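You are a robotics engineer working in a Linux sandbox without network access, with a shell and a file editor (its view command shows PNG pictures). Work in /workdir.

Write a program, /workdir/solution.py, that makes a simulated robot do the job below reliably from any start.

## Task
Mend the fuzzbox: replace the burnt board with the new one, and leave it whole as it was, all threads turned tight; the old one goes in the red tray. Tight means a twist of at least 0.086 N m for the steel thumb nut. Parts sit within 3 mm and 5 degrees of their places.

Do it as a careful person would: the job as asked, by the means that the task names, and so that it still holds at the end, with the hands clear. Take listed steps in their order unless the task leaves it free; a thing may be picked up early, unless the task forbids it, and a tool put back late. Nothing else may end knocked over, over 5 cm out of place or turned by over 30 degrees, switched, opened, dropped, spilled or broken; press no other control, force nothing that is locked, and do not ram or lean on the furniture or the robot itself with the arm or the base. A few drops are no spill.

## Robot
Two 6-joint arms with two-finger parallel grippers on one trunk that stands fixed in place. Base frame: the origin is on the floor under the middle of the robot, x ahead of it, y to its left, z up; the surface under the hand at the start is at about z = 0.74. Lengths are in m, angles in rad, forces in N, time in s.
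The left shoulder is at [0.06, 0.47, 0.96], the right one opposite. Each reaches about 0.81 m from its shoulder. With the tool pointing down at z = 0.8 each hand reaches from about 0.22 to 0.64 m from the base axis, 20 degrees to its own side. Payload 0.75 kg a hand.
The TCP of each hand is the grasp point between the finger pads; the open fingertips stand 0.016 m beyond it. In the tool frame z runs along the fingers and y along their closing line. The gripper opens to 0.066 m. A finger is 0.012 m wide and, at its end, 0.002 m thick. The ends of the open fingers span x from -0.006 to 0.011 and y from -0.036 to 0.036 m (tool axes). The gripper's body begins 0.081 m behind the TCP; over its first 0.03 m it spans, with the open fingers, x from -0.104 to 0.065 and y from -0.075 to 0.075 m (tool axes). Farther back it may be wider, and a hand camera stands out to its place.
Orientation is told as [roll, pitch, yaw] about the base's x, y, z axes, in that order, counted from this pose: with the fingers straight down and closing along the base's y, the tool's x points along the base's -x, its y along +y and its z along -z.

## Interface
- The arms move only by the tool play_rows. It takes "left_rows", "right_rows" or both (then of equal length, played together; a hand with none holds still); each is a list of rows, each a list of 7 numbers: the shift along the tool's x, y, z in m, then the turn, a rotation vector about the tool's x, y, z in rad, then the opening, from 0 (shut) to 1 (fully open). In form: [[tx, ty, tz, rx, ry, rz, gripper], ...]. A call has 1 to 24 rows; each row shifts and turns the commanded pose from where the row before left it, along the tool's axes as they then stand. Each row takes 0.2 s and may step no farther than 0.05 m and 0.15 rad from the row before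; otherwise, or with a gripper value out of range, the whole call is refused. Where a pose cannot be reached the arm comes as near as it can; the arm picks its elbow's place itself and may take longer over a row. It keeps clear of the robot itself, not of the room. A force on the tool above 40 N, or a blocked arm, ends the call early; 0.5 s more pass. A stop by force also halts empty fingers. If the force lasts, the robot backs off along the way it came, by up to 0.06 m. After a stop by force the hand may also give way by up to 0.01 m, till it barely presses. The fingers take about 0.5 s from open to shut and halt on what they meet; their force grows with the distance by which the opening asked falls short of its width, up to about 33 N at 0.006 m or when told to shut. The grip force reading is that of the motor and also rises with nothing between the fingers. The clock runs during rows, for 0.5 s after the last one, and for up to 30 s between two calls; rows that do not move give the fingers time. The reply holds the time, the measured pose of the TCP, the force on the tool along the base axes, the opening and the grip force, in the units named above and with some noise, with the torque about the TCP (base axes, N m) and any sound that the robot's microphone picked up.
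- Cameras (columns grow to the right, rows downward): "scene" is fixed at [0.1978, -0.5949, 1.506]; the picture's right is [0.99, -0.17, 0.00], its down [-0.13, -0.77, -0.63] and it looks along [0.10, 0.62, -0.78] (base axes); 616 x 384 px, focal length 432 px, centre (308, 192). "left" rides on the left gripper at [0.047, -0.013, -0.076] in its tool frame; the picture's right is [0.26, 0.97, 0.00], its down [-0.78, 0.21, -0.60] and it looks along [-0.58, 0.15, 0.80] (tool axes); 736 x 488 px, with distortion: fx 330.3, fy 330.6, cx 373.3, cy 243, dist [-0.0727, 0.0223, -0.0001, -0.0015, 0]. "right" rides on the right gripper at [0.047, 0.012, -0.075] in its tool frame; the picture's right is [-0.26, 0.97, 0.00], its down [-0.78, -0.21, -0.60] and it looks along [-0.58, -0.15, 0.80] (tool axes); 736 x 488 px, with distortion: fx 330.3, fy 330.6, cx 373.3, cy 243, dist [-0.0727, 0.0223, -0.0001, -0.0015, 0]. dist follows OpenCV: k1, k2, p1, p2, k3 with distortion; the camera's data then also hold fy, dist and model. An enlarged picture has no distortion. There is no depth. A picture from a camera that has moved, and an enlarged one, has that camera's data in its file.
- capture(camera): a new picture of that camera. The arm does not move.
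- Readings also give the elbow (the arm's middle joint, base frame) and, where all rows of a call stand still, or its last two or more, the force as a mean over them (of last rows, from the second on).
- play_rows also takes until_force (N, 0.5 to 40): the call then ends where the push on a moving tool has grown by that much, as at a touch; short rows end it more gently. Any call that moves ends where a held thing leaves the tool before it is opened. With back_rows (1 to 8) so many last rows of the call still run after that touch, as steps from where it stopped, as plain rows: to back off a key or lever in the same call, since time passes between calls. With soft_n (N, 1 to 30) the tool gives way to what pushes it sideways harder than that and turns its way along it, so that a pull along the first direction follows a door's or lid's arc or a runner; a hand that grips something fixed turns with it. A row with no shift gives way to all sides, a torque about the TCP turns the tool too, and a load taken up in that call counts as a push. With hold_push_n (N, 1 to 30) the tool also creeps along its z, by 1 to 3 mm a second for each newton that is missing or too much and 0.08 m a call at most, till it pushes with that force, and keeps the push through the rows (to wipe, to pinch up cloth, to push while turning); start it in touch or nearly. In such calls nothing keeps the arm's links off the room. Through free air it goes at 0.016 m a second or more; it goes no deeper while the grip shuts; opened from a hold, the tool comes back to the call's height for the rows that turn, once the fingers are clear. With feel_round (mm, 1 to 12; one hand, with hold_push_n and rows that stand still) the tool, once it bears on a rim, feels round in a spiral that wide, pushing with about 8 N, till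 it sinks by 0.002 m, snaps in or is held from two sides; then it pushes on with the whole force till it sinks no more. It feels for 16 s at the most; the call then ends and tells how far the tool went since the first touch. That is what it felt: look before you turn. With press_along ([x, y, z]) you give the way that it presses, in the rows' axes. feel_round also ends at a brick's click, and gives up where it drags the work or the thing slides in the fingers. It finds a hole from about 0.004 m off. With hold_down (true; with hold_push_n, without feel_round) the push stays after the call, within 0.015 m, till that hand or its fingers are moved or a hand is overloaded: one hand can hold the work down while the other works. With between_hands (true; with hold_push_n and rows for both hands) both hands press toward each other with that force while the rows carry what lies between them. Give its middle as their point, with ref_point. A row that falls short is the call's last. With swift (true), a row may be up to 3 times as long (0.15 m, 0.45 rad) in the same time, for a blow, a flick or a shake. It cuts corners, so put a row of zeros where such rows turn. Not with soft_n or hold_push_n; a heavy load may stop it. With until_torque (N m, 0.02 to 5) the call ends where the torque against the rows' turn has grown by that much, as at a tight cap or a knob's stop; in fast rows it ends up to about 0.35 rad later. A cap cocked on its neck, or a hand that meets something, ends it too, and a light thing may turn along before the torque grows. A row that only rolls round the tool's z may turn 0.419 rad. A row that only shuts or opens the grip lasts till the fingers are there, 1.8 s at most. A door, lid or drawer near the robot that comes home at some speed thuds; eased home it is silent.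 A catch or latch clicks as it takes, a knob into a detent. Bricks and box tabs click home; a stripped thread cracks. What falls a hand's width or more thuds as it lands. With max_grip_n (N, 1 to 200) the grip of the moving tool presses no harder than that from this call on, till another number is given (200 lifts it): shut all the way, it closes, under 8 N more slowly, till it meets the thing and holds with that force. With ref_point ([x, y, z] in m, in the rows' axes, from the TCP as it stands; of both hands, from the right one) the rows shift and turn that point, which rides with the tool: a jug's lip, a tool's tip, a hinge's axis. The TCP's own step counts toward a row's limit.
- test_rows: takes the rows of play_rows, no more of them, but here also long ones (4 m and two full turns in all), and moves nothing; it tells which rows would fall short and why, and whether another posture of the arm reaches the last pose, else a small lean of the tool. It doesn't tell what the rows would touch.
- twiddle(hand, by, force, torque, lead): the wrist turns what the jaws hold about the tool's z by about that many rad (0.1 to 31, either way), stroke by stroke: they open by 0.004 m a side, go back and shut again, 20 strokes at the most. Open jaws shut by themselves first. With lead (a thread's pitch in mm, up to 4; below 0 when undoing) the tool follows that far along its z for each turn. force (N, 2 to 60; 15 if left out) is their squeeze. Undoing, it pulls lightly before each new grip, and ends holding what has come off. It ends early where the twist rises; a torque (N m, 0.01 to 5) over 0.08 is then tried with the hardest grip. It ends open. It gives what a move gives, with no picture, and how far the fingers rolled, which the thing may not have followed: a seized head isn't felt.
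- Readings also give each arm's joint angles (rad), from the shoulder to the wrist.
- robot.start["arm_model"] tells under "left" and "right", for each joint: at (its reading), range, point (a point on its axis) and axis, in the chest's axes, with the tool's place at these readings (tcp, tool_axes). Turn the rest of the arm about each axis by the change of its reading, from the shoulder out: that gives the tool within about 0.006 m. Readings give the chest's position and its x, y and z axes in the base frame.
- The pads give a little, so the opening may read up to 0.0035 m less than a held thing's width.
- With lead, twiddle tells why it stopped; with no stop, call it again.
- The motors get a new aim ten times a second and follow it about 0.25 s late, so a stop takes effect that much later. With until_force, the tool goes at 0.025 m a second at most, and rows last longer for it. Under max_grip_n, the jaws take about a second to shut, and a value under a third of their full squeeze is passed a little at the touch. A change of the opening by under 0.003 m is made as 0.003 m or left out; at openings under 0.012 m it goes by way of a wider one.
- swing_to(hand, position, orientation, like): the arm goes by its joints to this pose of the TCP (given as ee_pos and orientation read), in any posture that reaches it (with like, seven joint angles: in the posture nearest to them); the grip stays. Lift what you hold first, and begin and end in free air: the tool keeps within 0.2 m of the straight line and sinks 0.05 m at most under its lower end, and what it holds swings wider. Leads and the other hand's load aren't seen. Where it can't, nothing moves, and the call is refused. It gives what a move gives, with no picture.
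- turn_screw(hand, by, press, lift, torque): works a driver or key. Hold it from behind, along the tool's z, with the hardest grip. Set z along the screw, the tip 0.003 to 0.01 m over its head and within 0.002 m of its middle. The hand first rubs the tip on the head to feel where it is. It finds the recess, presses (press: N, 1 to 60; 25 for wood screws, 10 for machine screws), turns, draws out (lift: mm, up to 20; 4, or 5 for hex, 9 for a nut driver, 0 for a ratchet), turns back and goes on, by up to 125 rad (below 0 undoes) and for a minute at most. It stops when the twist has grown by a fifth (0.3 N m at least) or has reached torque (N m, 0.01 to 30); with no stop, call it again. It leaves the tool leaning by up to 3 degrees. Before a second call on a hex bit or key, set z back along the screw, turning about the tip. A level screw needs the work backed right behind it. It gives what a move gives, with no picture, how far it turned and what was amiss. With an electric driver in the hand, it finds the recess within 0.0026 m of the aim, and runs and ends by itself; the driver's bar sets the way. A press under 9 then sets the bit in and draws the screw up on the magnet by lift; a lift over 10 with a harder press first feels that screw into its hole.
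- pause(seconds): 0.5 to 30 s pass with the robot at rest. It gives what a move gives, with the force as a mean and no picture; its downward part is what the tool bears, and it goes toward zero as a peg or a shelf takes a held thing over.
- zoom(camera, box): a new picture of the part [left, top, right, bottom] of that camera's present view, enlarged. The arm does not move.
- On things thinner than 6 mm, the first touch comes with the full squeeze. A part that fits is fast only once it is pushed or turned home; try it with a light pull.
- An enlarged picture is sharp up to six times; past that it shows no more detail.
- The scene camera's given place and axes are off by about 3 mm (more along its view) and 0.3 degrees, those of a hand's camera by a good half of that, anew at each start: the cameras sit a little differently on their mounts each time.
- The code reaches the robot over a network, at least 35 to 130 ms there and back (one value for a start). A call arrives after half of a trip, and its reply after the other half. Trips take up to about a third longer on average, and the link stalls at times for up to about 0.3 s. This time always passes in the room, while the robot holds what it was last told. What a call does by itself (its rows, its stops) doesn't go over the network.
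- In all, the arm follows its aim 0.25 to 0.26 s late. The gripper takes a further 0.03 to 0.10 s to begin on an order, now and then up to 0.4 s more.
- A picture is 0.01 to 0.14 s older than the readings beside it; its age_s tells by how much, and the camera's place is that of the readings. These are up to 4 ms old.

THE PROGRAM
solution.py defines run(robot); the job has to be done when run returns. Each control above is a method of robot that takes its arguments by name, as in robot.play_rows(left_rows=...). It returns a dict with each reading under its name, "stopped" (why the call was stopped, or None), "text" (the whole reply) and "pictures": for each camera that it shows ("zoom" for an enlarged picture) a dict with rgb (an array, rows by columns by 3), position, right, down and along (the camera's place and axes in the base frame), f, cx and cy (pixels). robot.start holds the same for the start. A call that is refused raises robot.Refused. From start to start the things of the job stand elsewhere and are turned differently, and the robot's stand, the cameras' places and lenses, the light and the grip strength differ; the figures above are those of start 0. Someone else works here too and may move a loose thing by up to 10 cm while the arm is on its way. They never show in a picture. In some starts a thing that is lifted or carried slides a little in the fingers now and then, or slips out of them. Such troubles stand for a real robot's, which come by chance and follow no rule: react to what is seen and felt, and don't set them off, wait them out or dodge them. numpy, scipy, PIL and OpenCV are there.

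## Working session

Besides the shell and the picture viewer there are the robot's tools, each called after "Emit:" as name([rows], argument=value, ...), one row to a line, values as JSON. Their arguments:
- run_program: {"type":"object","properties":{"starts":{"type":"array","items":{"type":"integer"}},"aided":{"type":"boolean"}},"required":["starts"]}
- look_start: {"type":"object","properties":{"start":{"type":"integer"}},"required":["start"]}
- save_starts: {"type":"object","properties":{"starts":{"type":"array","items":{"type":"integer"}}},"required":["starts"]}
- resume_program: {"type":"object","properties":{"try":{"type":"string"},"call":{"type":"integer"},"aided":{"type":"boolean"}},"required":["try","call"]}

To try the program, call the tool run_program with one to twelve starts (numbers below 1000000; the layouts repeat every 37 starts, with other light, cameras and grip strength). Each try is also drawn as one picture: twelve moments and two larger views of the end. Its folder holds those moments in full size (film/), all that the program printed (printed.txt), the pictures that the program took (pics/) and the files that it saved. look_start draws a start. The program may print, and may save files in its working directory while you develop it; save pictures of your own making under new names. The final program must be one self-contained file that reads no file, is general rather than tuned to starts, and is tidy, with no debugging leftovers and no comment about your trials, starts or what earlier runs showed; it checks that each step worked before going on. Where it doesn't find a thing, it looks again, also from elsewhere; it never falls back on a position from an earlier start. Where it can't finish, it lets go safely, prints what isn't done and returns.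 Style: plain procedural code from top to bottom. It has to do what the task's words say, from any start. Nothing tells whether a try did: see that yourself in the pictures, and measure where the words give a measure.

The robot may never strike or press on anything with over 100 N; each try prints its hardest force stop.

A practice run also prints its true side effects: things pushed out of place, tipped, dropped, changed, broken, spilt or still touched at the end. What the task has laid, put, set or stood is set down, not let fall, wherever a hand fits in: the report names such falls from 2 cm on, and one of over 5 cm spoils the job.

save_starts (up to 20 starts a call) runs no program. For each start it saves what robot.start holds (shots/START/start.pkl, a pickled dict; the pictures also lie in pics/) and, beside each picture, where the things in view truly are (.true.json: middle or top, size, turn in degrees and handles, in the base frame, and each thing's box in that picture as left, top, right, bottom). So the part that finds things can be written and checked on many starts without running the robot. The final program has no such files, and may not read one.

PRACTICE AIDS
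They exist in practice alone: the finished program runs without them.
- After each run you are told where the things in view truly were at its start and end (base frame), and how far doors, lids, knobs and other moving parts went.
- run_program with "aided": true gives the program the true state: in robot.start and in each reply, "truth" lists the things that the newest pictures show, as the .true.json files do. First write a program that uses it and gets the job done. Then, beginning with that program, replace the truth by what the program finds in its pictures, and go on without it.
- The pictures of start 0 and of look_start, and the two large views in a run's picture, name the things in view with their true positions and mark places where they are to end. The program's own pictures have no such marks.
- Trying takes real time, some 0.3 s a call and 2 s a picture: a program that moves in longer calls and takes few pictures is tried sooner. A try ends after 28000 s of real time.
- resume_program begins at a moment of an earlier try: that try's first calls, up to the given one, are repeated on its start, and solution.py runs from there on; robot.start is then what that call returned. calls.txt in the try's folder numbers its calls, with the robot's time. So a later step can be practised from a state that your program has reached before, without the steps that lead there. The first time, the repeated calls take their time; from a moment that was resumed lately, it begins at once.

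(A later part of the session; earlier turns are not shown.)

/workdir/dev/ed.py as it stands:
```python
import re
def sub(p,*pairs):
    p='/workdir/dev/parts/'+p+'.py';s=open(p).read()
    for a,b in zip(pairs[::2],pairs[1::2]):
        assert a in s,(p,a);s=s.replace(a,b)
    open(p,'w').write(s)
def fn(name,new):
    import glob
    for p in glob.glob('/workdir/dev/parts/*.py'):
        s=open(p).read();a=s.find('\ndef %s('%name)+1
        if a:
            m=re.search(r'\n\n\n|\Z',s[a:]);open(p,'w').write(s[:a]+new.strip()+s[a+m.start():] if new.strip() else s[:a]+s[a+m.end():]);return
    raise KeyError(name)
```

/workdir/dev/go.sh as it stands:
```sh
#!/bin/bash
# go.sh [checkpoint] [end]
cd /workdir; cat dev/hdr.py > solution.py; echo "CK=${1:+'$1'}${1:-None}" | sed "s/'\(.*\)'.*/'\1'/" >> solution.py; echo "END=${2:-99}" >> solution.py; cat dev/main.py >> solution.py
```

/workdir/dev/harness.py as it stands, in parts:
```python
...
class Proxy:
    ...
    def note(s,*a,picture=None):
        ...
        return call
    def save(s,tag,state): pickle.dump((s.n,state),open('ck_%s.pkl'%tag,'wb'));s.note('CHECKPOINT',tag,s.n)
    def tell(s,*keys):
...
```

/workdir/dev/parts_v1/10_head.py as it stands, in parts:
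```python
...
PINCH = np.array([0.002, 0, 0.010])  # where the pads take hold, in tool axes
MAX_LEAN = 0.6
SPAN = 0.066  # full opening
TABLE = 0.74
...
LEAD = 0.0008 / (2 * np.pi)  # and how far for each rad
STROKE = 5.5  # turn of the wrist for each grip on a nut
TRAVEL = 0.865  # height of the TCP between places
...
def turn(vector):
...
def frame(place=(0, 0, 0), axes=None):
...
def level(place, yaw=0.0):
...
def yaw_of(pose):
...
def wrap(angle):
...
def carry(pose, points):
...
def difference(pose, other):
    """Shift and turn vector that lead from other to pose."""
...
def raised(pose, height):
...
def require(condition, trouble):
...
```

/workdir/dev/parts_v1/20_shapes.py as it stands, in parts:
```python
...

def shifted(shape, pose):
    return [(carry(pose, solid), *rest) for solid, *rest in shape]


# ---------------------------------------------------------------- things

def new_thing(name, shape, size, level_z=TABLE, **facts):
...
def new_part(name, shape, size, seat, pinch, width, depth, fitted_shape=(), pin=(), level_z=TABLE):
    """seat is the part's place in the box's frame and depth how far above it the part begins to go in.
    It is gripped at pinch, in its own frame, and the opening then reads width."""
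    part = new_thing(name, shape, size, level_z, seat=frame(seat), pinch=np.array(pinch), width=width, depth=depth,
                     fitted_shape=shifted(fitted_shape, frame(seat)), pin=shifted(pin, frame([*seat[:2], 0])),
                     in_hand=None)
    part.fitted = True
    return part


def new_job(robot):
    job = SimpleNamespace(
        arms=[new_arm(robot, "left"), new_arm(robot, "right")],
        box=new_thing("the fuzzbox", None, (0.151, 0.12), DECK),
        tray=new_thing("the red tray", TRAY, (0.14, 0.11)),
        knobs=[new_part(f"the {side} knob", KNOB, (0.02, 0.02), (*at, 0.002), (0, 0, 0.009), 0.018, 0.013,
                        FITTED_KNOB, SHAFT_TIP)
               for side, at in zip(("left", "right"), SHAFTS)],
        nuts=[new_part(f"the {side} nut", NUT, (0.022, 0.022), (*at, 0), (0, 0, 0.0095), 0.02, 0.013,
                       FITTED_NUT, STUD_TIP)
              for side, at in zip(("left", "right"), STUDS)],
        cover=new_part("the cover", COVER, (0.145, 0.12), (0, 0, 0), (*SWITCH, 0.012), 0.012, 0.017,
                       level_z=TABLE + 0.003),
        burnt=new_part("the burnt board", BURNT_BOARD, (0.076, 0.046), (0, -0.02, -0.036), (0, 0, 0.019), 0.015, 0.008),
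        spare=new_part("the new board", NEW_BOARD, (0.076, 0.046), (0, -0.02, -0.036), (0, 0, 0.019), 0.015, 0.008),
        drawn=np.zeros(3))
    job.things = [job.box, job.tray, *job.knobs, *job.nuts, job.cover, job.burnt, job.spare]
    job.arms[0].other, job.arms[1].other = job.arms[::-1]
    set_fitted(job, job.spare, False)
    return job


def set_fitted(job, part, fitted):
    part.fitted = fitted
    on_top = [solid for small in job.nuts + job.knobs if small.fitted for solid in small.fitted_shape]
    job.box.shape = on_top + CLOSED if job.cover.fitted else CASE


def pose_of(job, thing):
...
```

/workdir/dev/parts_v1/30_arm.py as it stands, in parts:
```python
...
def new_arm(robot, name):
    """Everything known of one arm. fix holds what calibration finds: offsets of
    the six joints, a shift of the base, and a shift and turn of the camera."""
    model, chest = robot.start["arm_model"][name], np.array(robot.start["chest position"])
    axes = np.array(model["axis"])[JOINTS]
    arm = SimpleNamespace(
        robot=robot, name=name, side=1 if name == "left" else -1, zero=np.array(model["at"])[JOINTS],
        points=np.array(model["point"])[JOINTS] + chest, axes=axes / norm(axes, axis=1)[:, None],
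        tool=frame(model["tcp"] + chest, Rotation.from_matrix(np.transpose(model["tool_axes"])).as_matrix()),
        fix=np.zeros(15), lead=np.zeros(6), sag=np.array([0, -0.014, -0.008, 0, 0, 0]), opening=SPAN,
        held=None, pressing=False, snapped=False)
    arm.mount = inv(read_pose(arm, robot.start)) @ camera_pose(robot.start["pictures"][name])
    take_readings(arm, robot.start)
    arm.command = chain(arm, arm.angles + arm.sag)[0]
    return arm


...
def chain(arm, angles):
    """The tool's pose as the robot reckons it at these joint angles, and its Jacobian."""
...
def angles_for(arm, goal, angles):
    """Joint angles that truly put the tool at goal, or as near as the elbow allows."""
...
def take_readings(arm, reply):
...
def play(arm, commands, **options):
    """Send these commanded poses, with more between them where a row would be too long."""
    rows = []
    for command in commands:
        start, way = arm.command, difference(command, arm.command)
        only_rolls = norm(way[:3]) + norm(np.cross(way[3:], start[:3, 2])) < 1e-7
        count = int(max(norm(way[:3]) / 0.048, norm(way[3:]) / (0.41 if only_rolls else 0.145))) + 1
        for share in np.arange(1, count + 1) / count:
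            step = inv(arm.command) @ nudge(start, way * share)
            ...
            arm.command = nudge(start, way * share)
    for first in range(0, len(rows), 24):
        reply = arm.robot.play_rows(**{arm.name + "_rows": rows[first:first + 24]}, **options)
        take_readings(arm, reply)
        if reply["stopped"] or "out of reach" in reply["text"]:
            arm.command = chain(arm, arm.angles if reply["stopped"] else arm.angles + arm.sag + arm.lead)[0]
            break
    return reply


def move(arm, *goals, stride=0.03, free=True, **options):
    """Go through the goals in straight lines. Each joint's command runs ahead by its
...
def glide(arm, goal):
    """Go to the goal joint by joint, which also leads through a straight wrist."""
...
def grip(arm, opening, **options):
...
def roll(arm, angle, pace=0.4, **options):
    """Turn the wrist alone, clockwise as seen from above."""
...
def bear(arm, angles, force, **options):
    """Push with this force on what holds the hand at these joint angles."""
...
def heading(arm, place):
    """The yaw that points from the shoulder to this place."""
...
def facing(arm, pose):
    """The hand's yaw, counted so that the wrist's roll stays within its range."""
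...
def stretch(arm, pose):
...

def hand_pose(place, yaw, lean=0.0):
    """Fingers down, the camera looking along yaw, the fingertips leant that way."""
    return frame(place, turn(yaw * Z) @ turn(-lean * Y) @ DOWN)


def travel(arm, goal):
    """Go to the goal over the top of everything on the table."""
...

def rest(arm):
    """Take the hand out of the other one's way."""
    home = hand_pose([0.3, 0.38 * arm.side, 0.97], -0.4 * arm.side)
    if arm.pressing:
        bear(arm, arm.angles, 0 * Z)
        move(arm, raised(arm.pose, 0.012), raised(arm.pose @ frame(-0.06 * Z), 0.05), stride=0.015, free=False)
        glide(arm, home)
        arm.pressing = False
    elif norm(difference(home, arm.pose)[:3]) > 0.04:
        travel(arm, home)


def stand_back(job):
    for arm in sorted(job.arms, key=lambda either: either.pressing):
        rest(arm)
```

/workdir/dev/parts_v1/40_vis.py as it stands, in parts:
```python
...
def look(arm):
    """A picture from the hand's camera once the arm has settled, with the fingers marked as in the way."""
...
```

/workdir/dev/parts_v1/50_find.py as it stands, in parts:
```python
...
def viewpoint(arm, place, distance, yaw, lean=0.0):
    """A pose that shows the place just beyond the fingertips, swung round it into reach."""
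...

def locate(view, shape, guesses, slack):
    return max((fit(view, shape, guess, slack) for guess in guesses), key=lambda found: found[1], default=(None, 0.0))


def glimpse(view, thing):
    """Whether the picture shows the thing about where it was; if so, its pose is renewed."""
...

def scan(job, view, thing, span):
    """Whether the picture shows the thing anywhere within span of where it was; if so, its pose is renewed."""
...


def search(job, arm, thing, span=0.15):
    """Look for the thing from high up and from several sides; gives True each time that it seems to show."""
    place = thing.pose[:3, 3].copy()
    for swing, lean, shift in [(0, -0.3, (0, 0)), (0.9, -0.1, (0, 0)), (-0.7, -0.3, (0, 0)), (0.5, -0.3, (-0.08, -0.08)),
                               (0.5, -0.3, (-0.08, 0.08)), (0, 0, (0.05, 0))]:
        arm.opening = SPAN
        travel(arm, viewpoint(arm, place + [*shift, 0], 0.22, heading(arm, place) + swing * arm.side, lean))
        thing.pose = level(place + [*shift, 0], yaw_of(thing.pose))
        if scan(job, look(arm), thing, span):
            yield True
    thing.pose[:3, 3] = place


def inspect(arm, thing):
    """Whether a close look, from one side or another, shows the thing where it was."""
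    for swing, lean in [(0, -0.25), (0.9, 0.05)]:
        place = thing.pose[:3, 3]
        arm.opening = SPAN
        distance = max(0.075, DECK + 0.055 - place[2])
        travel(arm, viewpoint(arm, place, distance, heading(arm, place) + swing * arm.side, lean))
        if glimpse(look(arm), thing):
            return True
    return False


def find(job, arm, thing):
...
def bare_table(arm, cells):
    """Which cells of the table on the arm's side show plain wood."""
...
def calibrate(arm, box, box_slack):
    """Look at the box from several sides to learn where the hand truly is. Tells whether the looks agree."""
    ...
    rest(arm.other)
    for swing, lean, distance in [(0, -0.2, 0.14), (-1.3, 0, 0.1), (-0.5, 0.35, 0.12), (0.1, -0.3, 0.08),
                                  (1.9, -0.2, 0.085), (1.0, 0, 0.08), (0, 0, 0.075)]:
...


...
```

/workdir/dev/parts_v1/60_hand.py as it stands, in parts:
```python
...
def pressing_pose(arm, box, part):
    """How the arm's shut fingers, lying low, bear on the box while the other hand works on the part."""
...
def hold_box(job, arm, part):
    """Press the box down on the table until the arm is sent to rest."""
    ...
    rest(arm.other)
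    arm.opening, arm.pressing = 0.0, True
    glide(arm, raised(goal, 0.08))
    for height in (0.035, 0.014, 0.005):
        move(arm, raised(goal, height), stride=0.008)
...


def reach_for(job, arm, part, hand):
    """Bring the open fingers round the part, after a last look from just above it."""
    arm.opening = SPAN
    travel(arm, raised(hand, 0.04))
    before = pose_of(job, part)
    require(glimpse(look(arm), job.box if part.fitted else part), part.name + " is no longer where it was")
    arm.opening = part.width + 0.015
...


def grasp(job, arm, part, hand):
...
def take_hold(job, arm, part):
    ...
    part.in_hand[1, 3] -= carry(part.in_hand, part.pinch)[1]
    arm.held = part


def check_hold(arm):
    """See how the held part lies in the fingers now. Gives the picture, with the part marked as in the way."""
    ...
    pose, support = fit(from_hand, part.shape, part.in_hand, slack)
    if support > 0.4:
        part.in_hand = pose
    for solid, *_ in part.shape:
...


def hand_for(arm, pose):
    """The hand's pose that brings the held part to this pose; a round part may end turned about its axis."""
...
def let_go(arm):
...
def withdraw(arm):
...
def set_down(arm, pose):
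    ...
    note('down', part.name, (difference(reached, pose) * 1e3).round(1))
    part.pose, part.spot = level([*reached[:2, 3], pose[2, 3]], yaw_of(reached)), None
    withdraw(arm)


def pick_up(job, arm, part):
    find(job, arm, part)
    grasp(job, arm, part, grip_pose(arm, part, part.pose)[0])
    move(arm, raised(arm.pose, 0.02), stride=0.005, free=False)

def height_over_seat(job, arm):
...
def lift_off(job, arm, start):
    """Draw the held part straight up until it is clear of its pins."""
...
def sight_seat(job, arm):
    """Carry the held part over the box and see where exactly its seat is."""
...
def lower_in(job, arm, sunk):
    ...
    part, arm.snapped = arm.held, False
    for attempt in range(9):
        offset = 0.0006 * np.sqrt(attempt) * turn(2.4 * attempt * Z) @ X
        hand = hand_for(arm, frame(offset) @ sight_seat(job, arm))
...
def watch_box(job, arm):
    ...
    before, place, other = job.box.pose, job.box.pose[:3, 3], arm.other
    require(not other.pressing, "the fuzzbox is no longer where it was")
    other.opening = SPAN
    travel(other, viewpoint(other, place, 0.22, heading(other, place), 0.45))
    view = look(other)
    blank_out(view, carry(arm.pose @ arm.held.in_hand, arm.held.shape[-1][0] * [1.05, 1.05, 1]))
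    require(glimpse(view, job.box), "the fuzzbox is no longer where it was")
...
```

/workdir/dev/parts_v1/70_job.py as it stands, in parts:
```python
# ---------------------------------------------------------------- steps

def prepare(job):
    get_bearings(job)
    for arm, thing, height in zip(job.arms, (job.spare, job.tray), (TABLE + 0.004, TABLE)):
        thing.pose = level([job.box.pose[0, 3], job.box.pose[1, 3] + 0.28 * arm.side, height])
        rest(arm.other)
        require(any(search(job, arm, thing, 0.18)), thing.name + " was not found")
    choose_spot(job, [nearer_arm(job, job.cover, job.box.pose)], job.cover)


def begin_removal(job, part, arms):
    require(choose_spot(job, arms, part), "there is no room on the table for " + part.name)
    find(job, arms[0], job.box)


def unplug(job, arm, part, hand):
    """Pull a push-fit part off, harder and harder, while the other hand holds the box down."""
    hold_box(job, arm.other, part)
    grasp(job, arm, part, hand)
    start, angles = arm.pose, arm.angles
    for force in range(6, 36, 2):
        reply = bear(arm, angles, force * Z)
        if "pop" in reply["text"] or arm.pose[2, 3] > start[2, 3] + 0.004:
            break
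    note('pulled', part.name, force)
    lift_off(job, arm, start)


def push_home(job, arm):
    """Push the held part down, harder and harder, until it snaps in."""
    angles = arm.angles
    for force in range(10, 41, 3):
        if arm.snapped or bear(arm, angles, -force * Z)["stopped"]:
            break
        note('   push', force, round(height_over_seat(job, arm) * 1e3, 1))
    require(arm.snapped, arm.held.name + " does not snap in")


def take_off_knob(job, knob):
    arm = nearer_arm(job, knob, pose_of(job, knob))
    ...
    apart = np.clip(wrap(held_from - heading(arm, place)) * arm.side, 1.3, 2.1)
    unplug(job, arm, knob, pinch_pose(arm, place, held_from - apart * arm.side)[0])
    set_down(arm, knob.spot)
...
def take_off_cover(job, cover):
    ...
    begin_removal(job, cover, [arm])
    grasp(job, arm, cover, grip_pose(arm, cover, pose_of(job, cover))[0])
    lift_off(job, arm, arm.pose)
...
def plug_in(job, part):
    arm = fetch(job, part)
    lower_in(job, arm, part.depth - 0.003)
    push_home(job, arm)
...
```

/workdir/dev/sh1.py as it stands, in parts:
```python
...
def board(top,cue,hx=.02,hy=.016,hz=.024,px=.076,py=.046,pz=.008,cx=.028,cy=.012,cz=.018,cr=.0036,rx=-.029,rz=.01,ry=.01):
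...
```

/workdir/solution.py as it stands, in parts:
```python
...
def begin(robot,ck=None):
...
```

```bash
cd /workdir/dev; cat > /tmp/e.py <<'E'
import sys;sys.path.insert(0,'/workdir/dev')
from ed import *
sub('10_head','MAX_LEAN = 0.6\n','NEAREST = 0.28  # least x at which a hand gets down to the table beside the robot\'s stand\n')
sub('20_shapes','\n\n\n\n\ndef shifted','\n\n\ndef shifted',
 '''                     fitted_shape=shifted(fitted_shape, frame(seat)), pin=shifted(pin, frame([*seat[:2], 0])),
                     in_hand=None)''','''                     fitted_shape=fitted_shape, pin=shifted(pin, frame([*seat[:2], 0])), in_hand=None, rise=0.0)''',
 '(0, 0, 0.0095), 0.02, 0.013,','(0, 0, 0.0095), 0.02, 0.0084,',
 '''0.015, 0.008),
        drawn=np.zeros(3))''','0.015, 0.008))',
 'arms=[new_arm(robot, "left")','robot=robot, arms=[new_arm(robot, "left")',
 'for solid in small.fitted_shape]','\n              for solid in shifted(small.fitted_shape, small.seat)]','if small.fitted \n','if small.fitted\n')
sub('30_arm','held=None, pressing=False, snapped=False)','held=None, pressing=False, snapped=False, at_rest=False)',
'''    for first in range(0, len(rows), 24):''','''    arm.at_rest = False
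    for first in range(0, len(rows), 24):''',
'''        if reply["stopped"] or "out of reach" in reply["text"]:
            arm.command = chain(arm, arm.angles if reply["stopped"] else arm.angles + arm.sag + arm.lead)[0]
            break
''','''        if reply["stopped"]:
            for either in (arm, arm.other):
                take_readings(either, reply)
                either.command, either.at_rest = chain(either, either.angles)[0], False
            require("torque grew" in reply["text"], f"the {arm.name} hand was stopped: {reply['stopped']}")
            break
        if "out of reach" in reply["text"]:
            arm.command = chain(arm, arm.angles + arm.sag + arm.lead)[0]
            break
''')
fn('glide','''
def swing(arm, goal):
    """Go to the goal joint by joint, which also leads through a straight wrist and sets the command anew."""
    bearing = heading(arm, carry(goal, -WRIST * Z))
    twist = facing(arm, goal) - bearing
    seeds = [np.array([-arm.side * bearing, 0.3, 1.8, 0, bend, arm.side * twist]) for bend in (1.0, -0.8)]
    angles = min((angles_for(arm, goal, seed) for seed in seeds), key=lambda found: abs(found[3]))
    command = chain(arm, angles + arm.sag)[0]
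    reply = arm.robot.swing_to(hand=arm.name, position=command[:3, 3].tolist(), like=np.insert(angles, 2, 0).tolist(),
                               orientation=Rotation.from_matrix(command[:3, :3] @ DOWN).as_euler("xyz").tolist())
    take_readings(arm, reply)
    arm.command = chain(arm, arm.angles)[0] if reply["stopped"] else command
    arm.lead, arm.at_rest = np.zeros(6), False
    require(not reply["stopped"], f"the {arm.name} hand was stopped: {reply['stopped']}")
''')
fn('rest','''
def rest(arm):
    """Take the hand out of the other one's way."""
    if arm.pressing:
        bear(arm, arm.angles, 0 * Z)
        move(arm, raised(arm.pose, 0.01), raised(arm.pose @ frame(-0.05 * Z), 0.015),
             raised(arm.pose @ frame(-0.08 * Z), 0.055), stride=0.015, free=False)
        arm.pressing = False
    elif arm.pose[2, 3] < TRAVEL:
        move(arm, raised(arm.pose, TRAVEL + 0.02 - arm.pose[2, 3]))
    if not arm.at_rest:
        swing(arm, hand_pose([0.3, 0.38 * arm.side, 0.97], -0.4 * arm.side))
        arm.at_rest = True
''')
sub('50_find','def locate(','''def look_from(arm, pose):
    if not arm.held:
        arm.opening = SPAN
    travel(arm, pose)
    return look(arm)


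def locate(''',
'for swing, lean, shift in [(0, -0.3, (0, 0)), (0.9, -0.1, (0, 0)), (-0.7, -0.3, (0, 0)), (0.5, -0.3, (-0.08, -0.08)),\n                               (0.5,',
'for aside, lean, shift in [(0, -0.3, (0, 0)), (0.9, -0.1, (0, 0)), (-0.7, -0.3, (0, 0)),\n                               (0.5, -0.3, (-0.08, -0.08)), (0.5,',
'''        arm.opening = SPAN
        travel(arm, viewpoint(arm, place + [*shift, 0], 0.22, heading(arm, place) + swing * arm.side, lean))
''','''        view = look_from(arm, viewpoint(arm, place + [*shift, 0], 0.22, heading(arm, place) + aside * arm.side, lean))
''','scan(job, look(arm), thing, span)','scan(job, view, thing, span)',
'for swing, lean in [(0, -0.25)','for aside, lean in [(0, -0.25)',
'''        arm.opening = SPAN
        distance = max(0.075, DECK + 0.055 - place[2])
        travel(arm, viewpoint(arm, place, distance, heading(arm, place) + swing * arm.side, lean))
        if glimpse(look(arm), thing):
''','''        distance = max(0.075, DECK + 0.055 - place[2])
        view = look_from(arm, viewpoint(arm, place, distance, heading(arm, place) + aside * arm.side, lean))
        if glimpse(view, thing):
''',
'''        arm.opening = SPAN
        travel(arm, hand_pose([place[0], place[1] * arm.side, 1.0], yaw * arm.side, -0.35))
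        view = look(arm)
''','''        view = look_from(arm, hand_pose([place[0], place[1] * arm.side, 1.0], yaw * arm.side, -0.35))
''','for swing, lean, distance in','for aside, lean, distance in','heading(arm, place) + swing * arm.side','heading(arm, place) + aside * arm.side')
fn('choose_spot','''
def choose_spot(job, arm, part):
    """Whether there is a free place for the part on the arm's side of the table; if so, it is kept for it."""
    rest(arm.other)
    cells = np.stack(np.meshgrid(np.arange(0.1, 0.7, 0.004), np.arange(-0.72, 0.72, 0.004), TABLE, indexing="ij"), -1)
    cells = cells[:, :, 0]
    bare = bare_table(arm, cells)
    for other in job.things:
        for pose in (None if other.fitted else other.pose, other.spot):
            if other is not part and pose is not None:
                bare[(np.abs(carry(inv(pose), cells)[..., :2]) < np.array(other.size) / 2 + 0.006).all(-1)] = 0
    room = cv2.distanceTransform(np.pad(bare, 1), cv2.DIST_L2, 5)[1:-1, 1:-1] * 0.004

    # Wood counts as table if it is near the things that stand there and no edge lies between.
    box = job.box.pose[:3, 3]
    standing = np.array([thing.pose[:2, 3] for thing in (job.box, job.tray, job.spare)])
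    beyond = np.maximum(standing.min(0) - cells[..., :2], cells[..., :2] - standing.max(0)).max(-1)
    patches = cv2.connectedComponents((room > 0.009).astype(np.uint8))[1]
    away = norm(cells[..., :2] - arm.points[1][:2], axis=-1)
    allowed = ((beyond < 0.2) & np.isin(patches, patches[beyond < 0.05]) & (away > 0.24) & (away < REACH - 0.04)
               & (cells[..., 0] > NEAREST + norm(part.pinch[:2])) & (norm(cells - box, axis=-1) > 0.14 + part.size[1] / 2))
    detour = norm(cells - [box[0] - 0.06, box[1] + 0.2 * arm.side, TABLE], axis=-1)

    best, part.spot = -np.inf, None
    plan = np.stack(np.meshgrid(*[np.linspace(-0.5, 0.5, 11) * max(side, 0.04) for side in part.size], 0), -1)
    for yaw in -np.pi / 2 + arm.side * np.array([0] if part.round else [0, 0.5, 1, 1.57, -0.5]):
        offsets = (carry(level(0 * Z, yaw), plan.reshape(-1, 3))[:, :2] / 0.004).round().astype(int)
        margin = np.min([np.roll(room, -offset, (0, 1)) for offset in offsets], axis=0)
        merit = np.where(allowed & (margin > 0.009), np.minimum(margin, 0.035) - 0.08 * detour, -np.inf)
        if merit.max() > best + 0.001:
            best, part.spot = merit.max(), level([*cells.reshape(-1, 3)[merit.argmax(), :2], part.level_z], yaw)
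    note('spot', part.name, best, None if part.spot is None else part.spot[:3, 3], picture=(bare, allowed, part))
    return part.spot is not None
''')
fn('get_bearings','''
def calibrate_both(job):
    """Calibrate the nearer arm on the box, and then the other one on the place that the first has found."""
    first = best_arm(job, job.box.pose)
    return calibrate(first, job.box, 0.03) and calibrate(first.other, job.box, 0.0003)
''')
sub('30_arm','def hand_pose(','''def best_arm(job, *poses):
    """The arm that gets to all of these poses most easily."""
    return min(job.arms, key=lambda arm: max(norm(pose[:2, 3] - arm.points[1][:2]) for pose in poses))


def hand_pose(''')
fn('nearer_arm','')
fn('pinch_pose','''
def pinch_pose(arm, place, yaw, least=0.0):
    """The pose whose pads pinch the place, leant no more than the reach needs, and that lean."""
    for lean in np.arange(least, 0.7, 0.02):
        pose = hand_pose(place, yaw, lean * np.sign(np.cos(yaw - heading(arm, place)))) @ frame(-PINCH)
        if stretch(arm, pose) < REACH:
            break
    return pose, lean
''')
fn('grip_pose','''
def grip_pose(arm, part, *poses):
    """How the arm grips the part at the first pose so that it also gets to the others:
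    a round part from anywhere, any other across its width."""
    lean = 0.0
    for pose in reversed(poses):
        place = carry(pose, part.pinch)
        yaw = heading(arm, place) if part.round else yaw_of(pose) + (0 if arm.side > 0 else np.pi)
        hand, lean = pinch_pose(arm, place, yaw, lean)
    return hand
''')
sub('60_hand','''    arm.opening, arm.pressing = 0.0, True
    glide(arm, raised(goal, 0.08))
''','''    swing(arm, raised(goal, 0.08))
    arm.opening, arm.pressing = 0.0, True
''','    rest(arm.other)\n    swing','    stand_back(job)\n    swing','-30 * Z','-27 * Z',
'''    arm.opening = SPAN
    travel(arm, raised(hand, 0.04))
    before = pose_of(job, part)
    require(glimpse(look(arm), job.box''','''    before, view = pose_of(job, part), look_from(arm, raised(hand, 0.04))
    require(glimpse(view, job.box''',
'''    reach_for(job, arm, part, hand)
    take_hold(job, arm, part)


def take_hold(job, arm, part):
''','''    reach_for(job, arm, part, hand)
''','''    arm.held = part
''','''    arm.held, arm.snapped = part, False
''','if support > 0.4:\n        part.in_hand','if support > 0.25:\n        part.in_hand',
'''    part.pose, part.spot = level(''','''    require(reached[2, 3] < pose[2, 3] + 0.007, "something is in the way of " + part.name)
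    part.pose, part.spot = level(''',
'''def pick_up(job, arm, part):
    find(job, arm, part)
    grasp(job, arm, part, grip_pose(arm, part, part.pose)[0])''','''def pick_up(job, arm, part, goal):
    find(job, arm, part)
    grasp(job, arm, part, grip_pose(arm, part, part.pose, goal))''',
'''    require(not other.pressing, "the fuzzbox is no longer where it was")
    other.opening = SPAN
    travel(other, viewpoint(other, place, 0.22, heading(other, place), 0.45))
    view = look(other)
''','''    view = look_from(other, viewpoint(other, place, 0.22, heading(other, place), 0.45))
''')
fn('lower_in','''
def lower_in(job, arm):
    """Lower the held part onto its seat, trying round about until it sinks in."""
    part = arm.held
    for attempt in range(9):
        offset = 0.0005 * np.sqrt(attempt) * turn(2.4 * attempt * Z) @ X
        hand = hand_for(arm, frame(offset) @ sight_seat(job, arm))
        travel(arm, raised(hand, part.depth + 0.02))
        for height in (0.012, 0.007, 0.003):
            move(arm, raised(hand, part.depth + height), stride=0.002)
        note('aim', part.name, (difference(arm.pose, hand) * 1e3).round(1), (offset * 1e3).round(1))
        move(arm, raised(hand, -0.002), stride=0.0012, free=False)
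        note('   over seat', round(height_over_seat(job, arm) * 1e3, 1), (difference(arm.pose, hand) * 1e3).round(1))
        if height_over_seat(job, arm) > 0.002:
            bear(arm, arm.angles, -11 * Z)
            note('   pushed', round(height_over_seat(job, arm) * 1e3, 1), (difference(arm.pose, hand) * 1e3).round(1))
        if arm.width > 0.004 and height_over_seat(job, arm) < 0.0045:
            return
        move(arm, raised(arm.pose, 0.015), stride=0.003, free=False)
    raise RuntimeError(part.name + " does not go onto its seat")
''')
open('/workdir/dev/parts/70_job.py','w').write('''# ---------------------------------------------------------------- steps

def get_bearings(job, box):
    """Find the box, calibrate the arms on it, and find the new board and the red tray."""
    box.pose = level([0.39, 0.03, DECK])
    require(any(calibrate_both(job) for arm in job.arms for _ in search(job, arm, box, 0.2)),
            "the fuzzbox was not seen clearly")
    box.home = box.pose
    for arm, thing, height in zip(job.arms, (job.spare, job.tray), (TABLE + 0.004, TABLE)):
        thing.pose = level([box.pose[0, 3], box.pose[1, 3] + 0.28 * arm.side, height])
        require(any(inspect(arm, thing) for _ in search(job, arm, thing, 0.18)), thing.name + " was not found")


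def shift_box(job, goal):
    """Take the closed box by its footswitch and slide it to the goal. Tells whether it had to be moved."""
    box, arm = job.box, best_arm(job, job.box.pose, goal)
    for attempt in range(4):
        find(job, arm, box)
        if norm(difference(goal, box.pose) * [1, 1, 0, 0, 0, 0.1]) < 0.01:
            return attempt > 0
        grasp(job, arm, job.cover, grip_pose(arm, job.cover, box.pose, goal))
        hand = hand_for(arm, goal)
        move(arm, raised(arm.pose, 0.008), raised(hand, 0.008), hand, stride=0.006, free=False)
        reached = arm.pose @ job.cover.in_hand
        box.pose = level([*reached[:2, 3], DECK], yaw_of(reached))
        withdraw(arm)
    raise RuntimeError("the fuzzbox does not slide")


def draw_up_box(job, box):
    """Set the box where both hands get at it, clear of the trays, and keep a place free for the cover."""
    x, y = np.clip(box.pose[:2, 3], [0.382, -0.045], [0.405, 0.045])
    y = np.clip(y, job.tray.pose[1, 3] + 0.2, job.spare.pose[1, 3] - 0.2)
    if shift_box(job, level([x, y, DECK], np.clip(yaw_of(box.pose), -1.9, -1.7))):
        require(calibrate_both(job), "the fuzzbox was not seen clearly")
    require(any(choose_spot(job, arm, job.cover) for arm in job.arms), "there is no room on the table for the cover")


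def put_back_box(job, box):
    shift_box(job, box.home)


def begin_removal(job, arm, part):
    require(choose_spot(job, arm, part), "there is no room on the table for " + part.name)
    find(job, arm, job.box)


def unplug(job, arm, part, hand):
    """Pull a push-fit part off, harder and harder, while the other hand holds the box down."""
    hold_box(job, arm.other, part)
    grasp(job, arm, part, hand)
    start, angles = arm.pose, arm.angles
    for force in range(6, 36, 2):
        reply = bear(arm, angles, force * Z)
        if "pop" in reply["text"] or arm.pose[2, 3] > start[2, 3] + 0.004:
            break
    note('pulled', part.name, force, "pop" in reply["text"])
    lift_off(job, arm, start)
    rest(arm.other)


def push_home(job, arm):
    """Push the held part down, harder and harder, until it snaps in."""
    angles = arm.angles
    for force in range(13, 41, 3):
        if not arm.snapped:
            bear(arm, angles, -force * Z)
            note('   push', force, round(height_over_seat(job, arm) * 1e3, 1))
    require(arm.snapped, arm.held.name + " does not snap in")


def take_off_knob(job, knob):
    arm = best_arm(job, pose_of(job, knob))
    begin_removal(job, arm, knob)
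    place = carry(pose_of(job, knob), knob.pinch)
    held_from = facing(arm.other, pressing_pose(arm.other, job.box.pose, knob))
    apart = np.clip(wrap(held_from - heading(arm, place)) * arm.side, 1.3, 2.1)
    unplug(job, arm, knob, pinch_pose(arm, place, held_from - apart * arm.side)[0])
    set_down(arm, knob.spot)


def nut_pose(job, nut, yaw):
    return hand_pose(pose_of(job, nut)[:3, 3] + (0.0035 + TIP) * Z, yaw)


def reach_for_nut(job, arm, nut):
    reach_for(job, arm, nut, nut_pose(job, nut, heading(arm, pose_of(job, nut)[:3, 3])))


def wind_back(job, arm, nut, angle):
    """Open, turn the wrist to this angle from its middle, see where the nut is now and take it again."""
    grip(arm, 0.042)
    roll(arm, arm.side * arm.angles[5] + angle)
    require(glimpse(look(arm), job.box), "the fuzzbox is no longer where it was")
    goal = nut_pose(job, nut, facing(arm, arm.pose))
    for _ in range(4):
        if norm(difference(goal, arm.pose)[:3] / [1, 1, 1.6]) > 0.0011:
            move(arm, goal, stride=0.002)
    note('   wind', (difference(arm.pose, goal) * 1e3).round(1), round(nut.rise * 1e3, 1))
    grip(arm, 0)
    require(abs(arm.width - nut.width) < 0.003, "the fingers missed " + nut.name)
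    bear(arm, arm.angles, -7 * Z)


def screw(job, arm, nut, angle, pace=0.4, **options):
    """Turn the nut clockwise, keeping count of its height. Tells whether the twist ended the turn."""
    before = arm.angles[5]
    stopped = roll(arm, angle, pace, **options)["stopped"]
    nut.rise += arm.side * (arm.angles[5] - before) * LEAD
    nut.seat[2, 3] = np.clip(nut.rise, 0, THREAD)
    set_fitted(job, nut, True)
    if stopped: note('stop', options, nut.rise / LEAD, arm.angles[5] - before)
    return stopped


def comes_off(job, arm, nut):
    """Lift the nut a little and see whether the box stays behind."""
    wind_back(job, arm, nut, STROKE / 2)
    screw(job, arm, nut, -STROKE / 2)
    start = arm.pose
    nut.in_hand, arm.held = inv(start) @ level([*start[:2, 3], pose_of(job, nut)[2, 3]]), nut
    move(arm, raised(start, 0.012), stride=0.002, free=False)
    box, _ = fit(check_hold(arm), CLOSED, job.box.pose, [0.005] * 3 + [0.05] * 3)
    gap = (arm.pose @ nut.in_hand - box @ nut.seat)[2, 3]
    note('free?', gap * 1e3, (arm.pose[2, 3] - start[2, 3]) * 1e3)
    if gap < 0.005:
        move(arm, start, stride=0.002, free=False)
        let_go(arm)
    return gap >= 0.005


def take_off_nut(job, nut):
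    arm = best_arm(job, pose_of(job, nut))
    begin_removal(job, arm, nut)
    reach_for_nut(job, arm, nut)
    for _ in range(14):
        if nut.rise > THREAD and comes_off(job, arm, nut):
            lift_off(job, arm, arm.pose)
            return set_down(arm, nut.spot)
        wind_back(job, arm, nut, STROKE / 2)
        screw(job, arm, nut, -STROKE)
    raise RuntimeError(nut.name + " does not come off")


def take_off_cover(job, cover):
    arm = next((arm for arm in job.arms if choose_spot(job, arm, cover)), None)
    require(arm, "there is no room on the table for the cover")
    find(job, arm, job.box)
    grasp(job, arm, cover, grip_pose(arm, cover, job.box.pose, cover.spot))
    lift_off(job, arm, arm.pose)
    set_down(arm, cover.spot)


def take_out_board(job, board):
    arm = best_arm(job, pose_of(job, board), job.tray.pose)
    find(job, arm, job.box)
    unplug(job, arm, board, grip_pose(arm, board, pose_of(job, board)))
    move(arm, raised(arm.pose, 0.045), stride=0.007)


def tray_place(job, arm):
    """Where the burnt board goes in the red tray: turned as suits the arm."""
    place = job.tray.pose[:3, 3]
    return level(place + 0.004 * Z, heading(arm, place) + (0 if arm.side > 0 else np.pi))


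def put_in_tray(job, board):
    arm = next((arm for arm in job.arms if arm.held), best_arm(job, board.pose, job.tray.pose))
    if not arm.held:
        pick_up(job, arm, board, tray_place(job, arm))
    travel(arm, raised(hand_for(arm, tray_place(job, arm)), 0.1))
    if not glimpse(check_hold(arm), job.tray):
        find(job, arm, job.tray)
    set_down(arm, tray_place(job, arm))
    inspect(arm, board)


def fetch(job, part):
    """Pick the part up and lower it onto its seat. Gives the arm that holds it there."""
    seat = job.box.pose @ part.seat
    arm = best_arm(job, part.pose, seat)
    pick_up(job, arm, part, seat)
    lower_in(job, arm)
    return arm


def plug_in(job, part):
    arm = fetch(job, part)
    push_home(job, arm)
    set_fitted(job, part, True)
    withdraw(arm)


def put_on(job, part):
    arm = fetch(job, part)
    part.rise = part.seat[2, 3]
    set_fitted(job, part, True)
    withdraw(arm)


def tighten(job, nut):
    """Run the nut down until the twist rises, then try it with twice the twist that counts as tight."""
    arm = best_arm(job, pose_of(job, nut))
    find(job, arm, job.box)
    reach_for_nut(job, arm, nut)
    for _ in range(14):
        wind_back(job, arm, nut, -STROKE / 2)
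        if screw(job, arm, nut, STROKE, 0.4 if nut.rise > 0.002 else 0.08, until_torque=0.08):
            withdraw(arm)
            swing(arm, raised(arm.pose, 0.02))
            reach_for_nut(job, arm, nut)
            wind_back(job, arm, nut, 0)
            if screw(job, arm, nut, 0.7, 0.03, until_torque=2 * TIGHT):
                withdraw(arm)
                stand_back(job)
                return require(nut.rise < 0.0015, nut.name + " jams before it is down")
    raise RuntimeError(nut.name + " does not get tight")


# ---------------------------------------------------------------- the job

def recover(job):
    """After something went wrong, empty both hands safely and bring them to rest."""
    for arm in job.arms:
        part = arm.held
        if part:
            grip(arm, 0)
            set_fitted(job, part, arm.snapped or (part.fitted and height_over_seat(job, arm) < part.depth))
            reached = arm.pose @ part.in_hand
            part.pose, part.spot = level([*reached[:2, 3], part.level_z], yaw_of(reached)), None
        if part and not part.fitted and arm.width > 0.004:
            move(arm, raised(arm.pose, 0.03), stride=0.004, free=False)
            require(choose_spot(job, arm, part), "there is no room on the table for " + part.name)
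            set_down(arm, part.spot)
        elif arm.opening == 0 and not arm.pressing and not arm.at_rest:
            withdraw(arm)
    stand_back(job)


def attempt(job, action, *things):
    """Whether the action went through; if not, says why."""
    try:
        action(job, *things)
    except (RuntimeError, job.robot.Refused) as trouble:
        print("Trouble:", trouble)
        note('TROUBLE', action.__name__, trouble)
        return False
    return True


def carry_out(job, step, thing):
    fitted = thing.fitted
    for _ in range(4):
        if attempt(job, step, thing):
            return True
        if not any(attempt(job, recover) for _ in range(3)):
            return False
        if thing.fitted != fitted:
            return True
    return False


def steps_of(job):
    return [(get_bearings, job.box), (draw_up_box, job.box),
            *[(take_off_knob, knob) for knob in job.knobs], *[(take_off_nut, nut) for nut in job.nuts],
            (take_off_cover, job.cover), (take_out_board, job.burnt), (put_in_tray, job.burnt),
            (plug_in, job.spare), (put_on, job.cover),
            *[(step, nut) for nut in job.nuts for step in (put_on, tighten)],
            *[(plug_in, knob) for knob in job.knobs], (put_back_box, job.box)]
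''')
sub('10_head','STROKE = 5.5','TIGHT = 0.086  # twist at which a nut counts as tight\nSTROKE = 5.5')
sub('50_find','''    place = thing.pose[:3, 3].copy()
    for aside''','''    place = thing.pose[:3, 3].copy()
    rest(arm.other)
    for aside''')
sub('60_hand','for attempt in range(9)','for count in range(9)','np.sqrt(attempt) * turn(2.4 * attempt * Z)','np.sqrt(count) * turn(2.4 * count * Z)')
sub('70_job','for attempt in range(4)','for count in range(4)','return attempt > 0','return count > 0')
E
python3 /tmp/e.py; cat > main.py <<'E'
def run(robot):
    import traceback
    robot,job=begin(robot,CK)
    try:
        if not CK: job=new_job(robot);job.k=0
        job.robot=robot
        for k,(f,p) in enumerate(steps_of(job)):
            if k<job.k or k>=END: continue
            note('=====',k,f.__name__,p.name)
            if not carry_out(job,f,p): note('GAVE UP');break
            job.k=k+1;robot.save('%02d'%job.k,job)
        stand_back(job)
    except Exception: note(traceback.format_exc())
E
sed -i "s/;s.note('CHECKPOINT',tag,s.n)//" harness.py; ./go.sh "" 5; cat parts/*.py > /tmp/all.py; python3 -m pyflakes /tmp/all.py 2>&1 | grep -v "'note'" | head; head -12 ../solution.py | tail -6
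```

```text
python3.13: No module named pyflakes
    if ck:
        for a in state[0] if isinstance(state,tuple) else state.arms: a.robot=robot
    return robot,state
CK=None
END=5
def run(robot):
```

```bash
cd /workdir; wc -l dev/parts/*; grep -n "glide\|nearer_arm\|take_hold\|MAX_LEAN" dev/parts/*; cat > dev/lint.py <<'E'
import sys,glob,builtins,dis,types,ast
src=open(sys.argv[1]).read() if len(sys.argv)>1 else ''.join(open(f).read() for f in sorted(glob.glob('/workdir/dev/parts/*.py')))
G={};code=compile(src,'x','exec');exec(code,G);used=set()
def walk(c):
    for i in dis.get_instructions(c):
        if i.opname in('LOAD_GLOBAL','LOAD_NAME'):
            used.add(i.argval)
            if i.argval not in G and not hasattr(builtins,i.argval) and (i.argval!='note' or len(sys.argv)>1): print('undefined',i.argval,'in',c.co_name)
    if c is not code:
        for v in c.co_varnames+c.co_cellvars:
            if v in G: print('shadows',v,'in',c.co_name)
    for k in c.co_consts:
        if isinstance(k,types.CodeType): walk(k)
walk(code);print('unused',[k for k in G if k not in used and k[:2]!='__'])
print('long',[i+1 for i,l in enumerate(src.split('\n')) if len(l)>120 and 'note(' not in l])
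E
python3 dev/lint.py; grep -n "^END\|^CK" solution.py
```

```text
   99 dev/parts/10_head.py
   96 dev/parts/20_shapes.py
  226 dev/parts/30_arm.py
  140 dev/parts/40_vis.py
  178 dev/parts/50_find.py
  179 dev/parts/60_hand.py
  269 dev/parts/70_job.py
 1187 total
shadows rest in shifted
unused ['new_job', 'carry_out', 'steps_of']
long [604, 679]
10:CK=None
11:END=5
```

Emit:
run_program(starts=[0,26,22], aided=true)

```text
start 0: the program ran to its end; ended at 529 s after 370 calls; force stops 0; side effects: none; picture: runs/033_start0/film.png
truly, at the start (base frame, m): fuzzbox case middle [0.316, 0.018, 0.769], turned -61.0 degrees; fuzzbox cover middle [0.316, 0.018, 0.793], turned -61.0 degrees; new board middle [0.265, 0.317, 0.756], turned -118.0 degrees; steel thumb nut middle [0.276, 0.061, 0.789], turned -61.0 degrees; steel thumb nut middle [0.331, -0.039, 0.789], turned -61.0 degrees; cream pedal knob middle [0.338, 0.057, 0.793], turned -61.0 degrees; cream pedal knob middle [0.361, 0.015, 0.793], turned -61.0 degrees; red tray top [0.332, -0.265, 0.744], turned -101.0 degrees; fuzzbox leaflet middle [0.611, 0.033, 0.873], turned -82.0 degrees; blue spares tray middle [0.265, 0.317, 0.746], turned -118.0 degrees; red tray middle [0.332, -0.265, 0.752], turned -101.0 degrees
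truly, at the end (base frame, m): fuzzbox case middle [0.369, 0.024, 0.769], turned -96.0 degrees; fuzzbox cover middle [0.369, 0.024, 0.793], turned -96.0 degrees; new board middle [0.265, 0.317, 0.756], turned -118.0 degrees; steel thumb nut middle [0.276, 0.17, 0.746], turned 104.0 degrees; steel thumb nut middle [0.349, -0.032, 0.789], turned -96.0 degrees; cream pedal knob middle [0.345, 0.193, 0.748], turned -119.0 degrees; cream pedal knob middle [0.349, -0.126, 0.748], turned -106.0 degrees; red tray top [0.332, -0.265, 0.744], turned -101.0 degrees; blue spares tray middle [0.265, 0.317, 0.746], turned -118.0 degrees; red tray middle [0.332, -0.265, 0.752], turned -101.0 degrees; yellow plug middle [0.621, -0.416, 0.751], turned 0.0 degrees; red plug middle [0.621, 0.486, 0.751], turned 0.0 degrees; red patch lead middle [0.642, 0.38, 0.748]; yellow patch lead middle [0.641, -0.31, 0.748]; yellow plug middle [0.661, -0.416, 0.751], turned 0.0 degrees; red plug middle [0.661, 0.486, 0.751], turned 0.0 degrees

start 26: the program ran to its end; ended at 551 s after 363 calls; force stops 0; side effects: none; picture: runs/033_start26/film.png
truly, at the start (base frame, m): fuzzbox case middle [0.479, 0.078, 0.769], turned -107.0 degrees; fuzzbox cover middle [0.479, 0.078, 0.793], turned -107.0 degrees; new board middle [0.501, 0.405, 0.756], turned -123.0 degrees; steel thumb nut middle [0.482, 0.137, 0.789], turned -107.0 degrees; steel thumb nut middle [0.449, 0.028, 0.789], turned -107.0 degrees; cream pedal knob middle [0.522, 0.09, 0.793], turned -107.0 degrees; cream pedal knob middle [0.508, 0.044, 0.793], turned -107.0 degrees; red tray top [0.5, -0.195, 0.744], turned -68.0 degrees; red tray middle [0.5, -0.195, 0.752], turned -68.0 degrees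; blue spares tray middle [0.501, 0.405, 0.746], turned -123.0 degrees
truly, at the end (base frame, m): fuzzbox case middle [0.401, 0.048, 0.769], turned -103.0 degrees; fuzzbox cover middle [0.401, 0.048, 0.793], turned -103.0 degrees; new board middle [0.501, 0.405, 0.756], turned -123.0 degrees; steel thumb nut middle [0.422, 0.512, 0.746], turned 163.0 degrees; steel thumb nut middle [0.375, -0.004, 0.789], turned -103.0 degrees; red tray top [0.5, -0.195, 0.744], turned -68.0 degrees; blue spares tray middle [0.501, 0.405, 0.746], turned -123.0 degrees; red tray middle [0.5, -0.195, 0.752], turned -68.0 degrees

start 22: the program ran to its end; ended at 582 s after 410 calls; force stops 0; side effects: none; picture: runs/033_start22/film.png
truly, at the start (base frame, m): fuzzbox case middle [0.387, 0.12, 0.769], turned -80.0 degrees; fuzzbox cover middle [0.387, 0.12, 0.793], turned -80.0 degrees; new board middle [0.266, 0.356, 0.756], turned -65.0 degrees; steel thumb nut middle [0.364, 0.174, 0.789], turned -80.0 degrees; steel thumb nut middle [0.383, 0.062, 0.789], turned -80.0 degrees; cream pedal knob middle [0.421, 0.15, 0.793], turned -80.0 degrees; cream pedal knob middle [0.429, 0.103, 0.793], turned -80.0 degrees; red tray top [0.309, -0.131, 0.744], turned -104.0 degrees; red tray middle [0.309, -0.131, 0.752], turned -104.0 degrees; blue spares tray middle [0.266, 0.356, 0.746], turned -65.0 degrees; fuzzbox leaflet middle [0.604, 0.14, 0.873], turned -93.0 degrees; red patch lead middle [0.642, 0.48, 0.748]; red plug middle [0.621, 0.586, 0.751], turned 0.0 degrees; yellow patch lead middle [0.641, -0.21, 0.748]; grey cable mat middle [0.68, 0.505, 0.742], turned -90.0 degrees; red plug middle [0.661, 0.586, 0.751], turned 0.0 degrees
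truly, at the end (base frame, m): fuzzbox case middle [0.382, 0.071, 0.769], turned -95.0 degrees; fuzzbox cover middle [0.382, 0.071, 0.793], turned -95.0 degrees; new board middle [0.266, 0.356, 0.756], turned -65.0 degrees; steel thumb nut middle [0.425, 0.271, 0.746], turned 129.0 degrees; steel thumb nut middle [0.363, 0.016, 0.789], turned -95.0 degrees; cream pedal knob middle [0.353, 0.235, 0.748], turned -88.0 degrees; cream pedal knob middle [0.281, 0.202, 0.748], turned -96.0 degrees; red tray top [0.309, -0.131, 0.744], turned -104.0 degrees; blue spares tray middle [0.266, 0.356, 0.746], turned -65.0 degrees; red tray middle [0.309, -0.131, 0.752], turned -104.0 degrees; yellow plug middle [0.621, -0.316, 0.751], turned 0.0 degrees; fuzzbox leaflet middle [0.604, 0.14, 0.873], turned -93.0 degrees; red patch lead middle [0.642, 0.48, 0.748]; yellow plug middle [0.661, -0.316, 0.751], turned 0.0 degrees; red plug middle [0.621, 0.586, 0.751], turned 0.0 degrees
Trouble: the fuzzbox does not slide
Trouble: the fuzzbox does not slide
```

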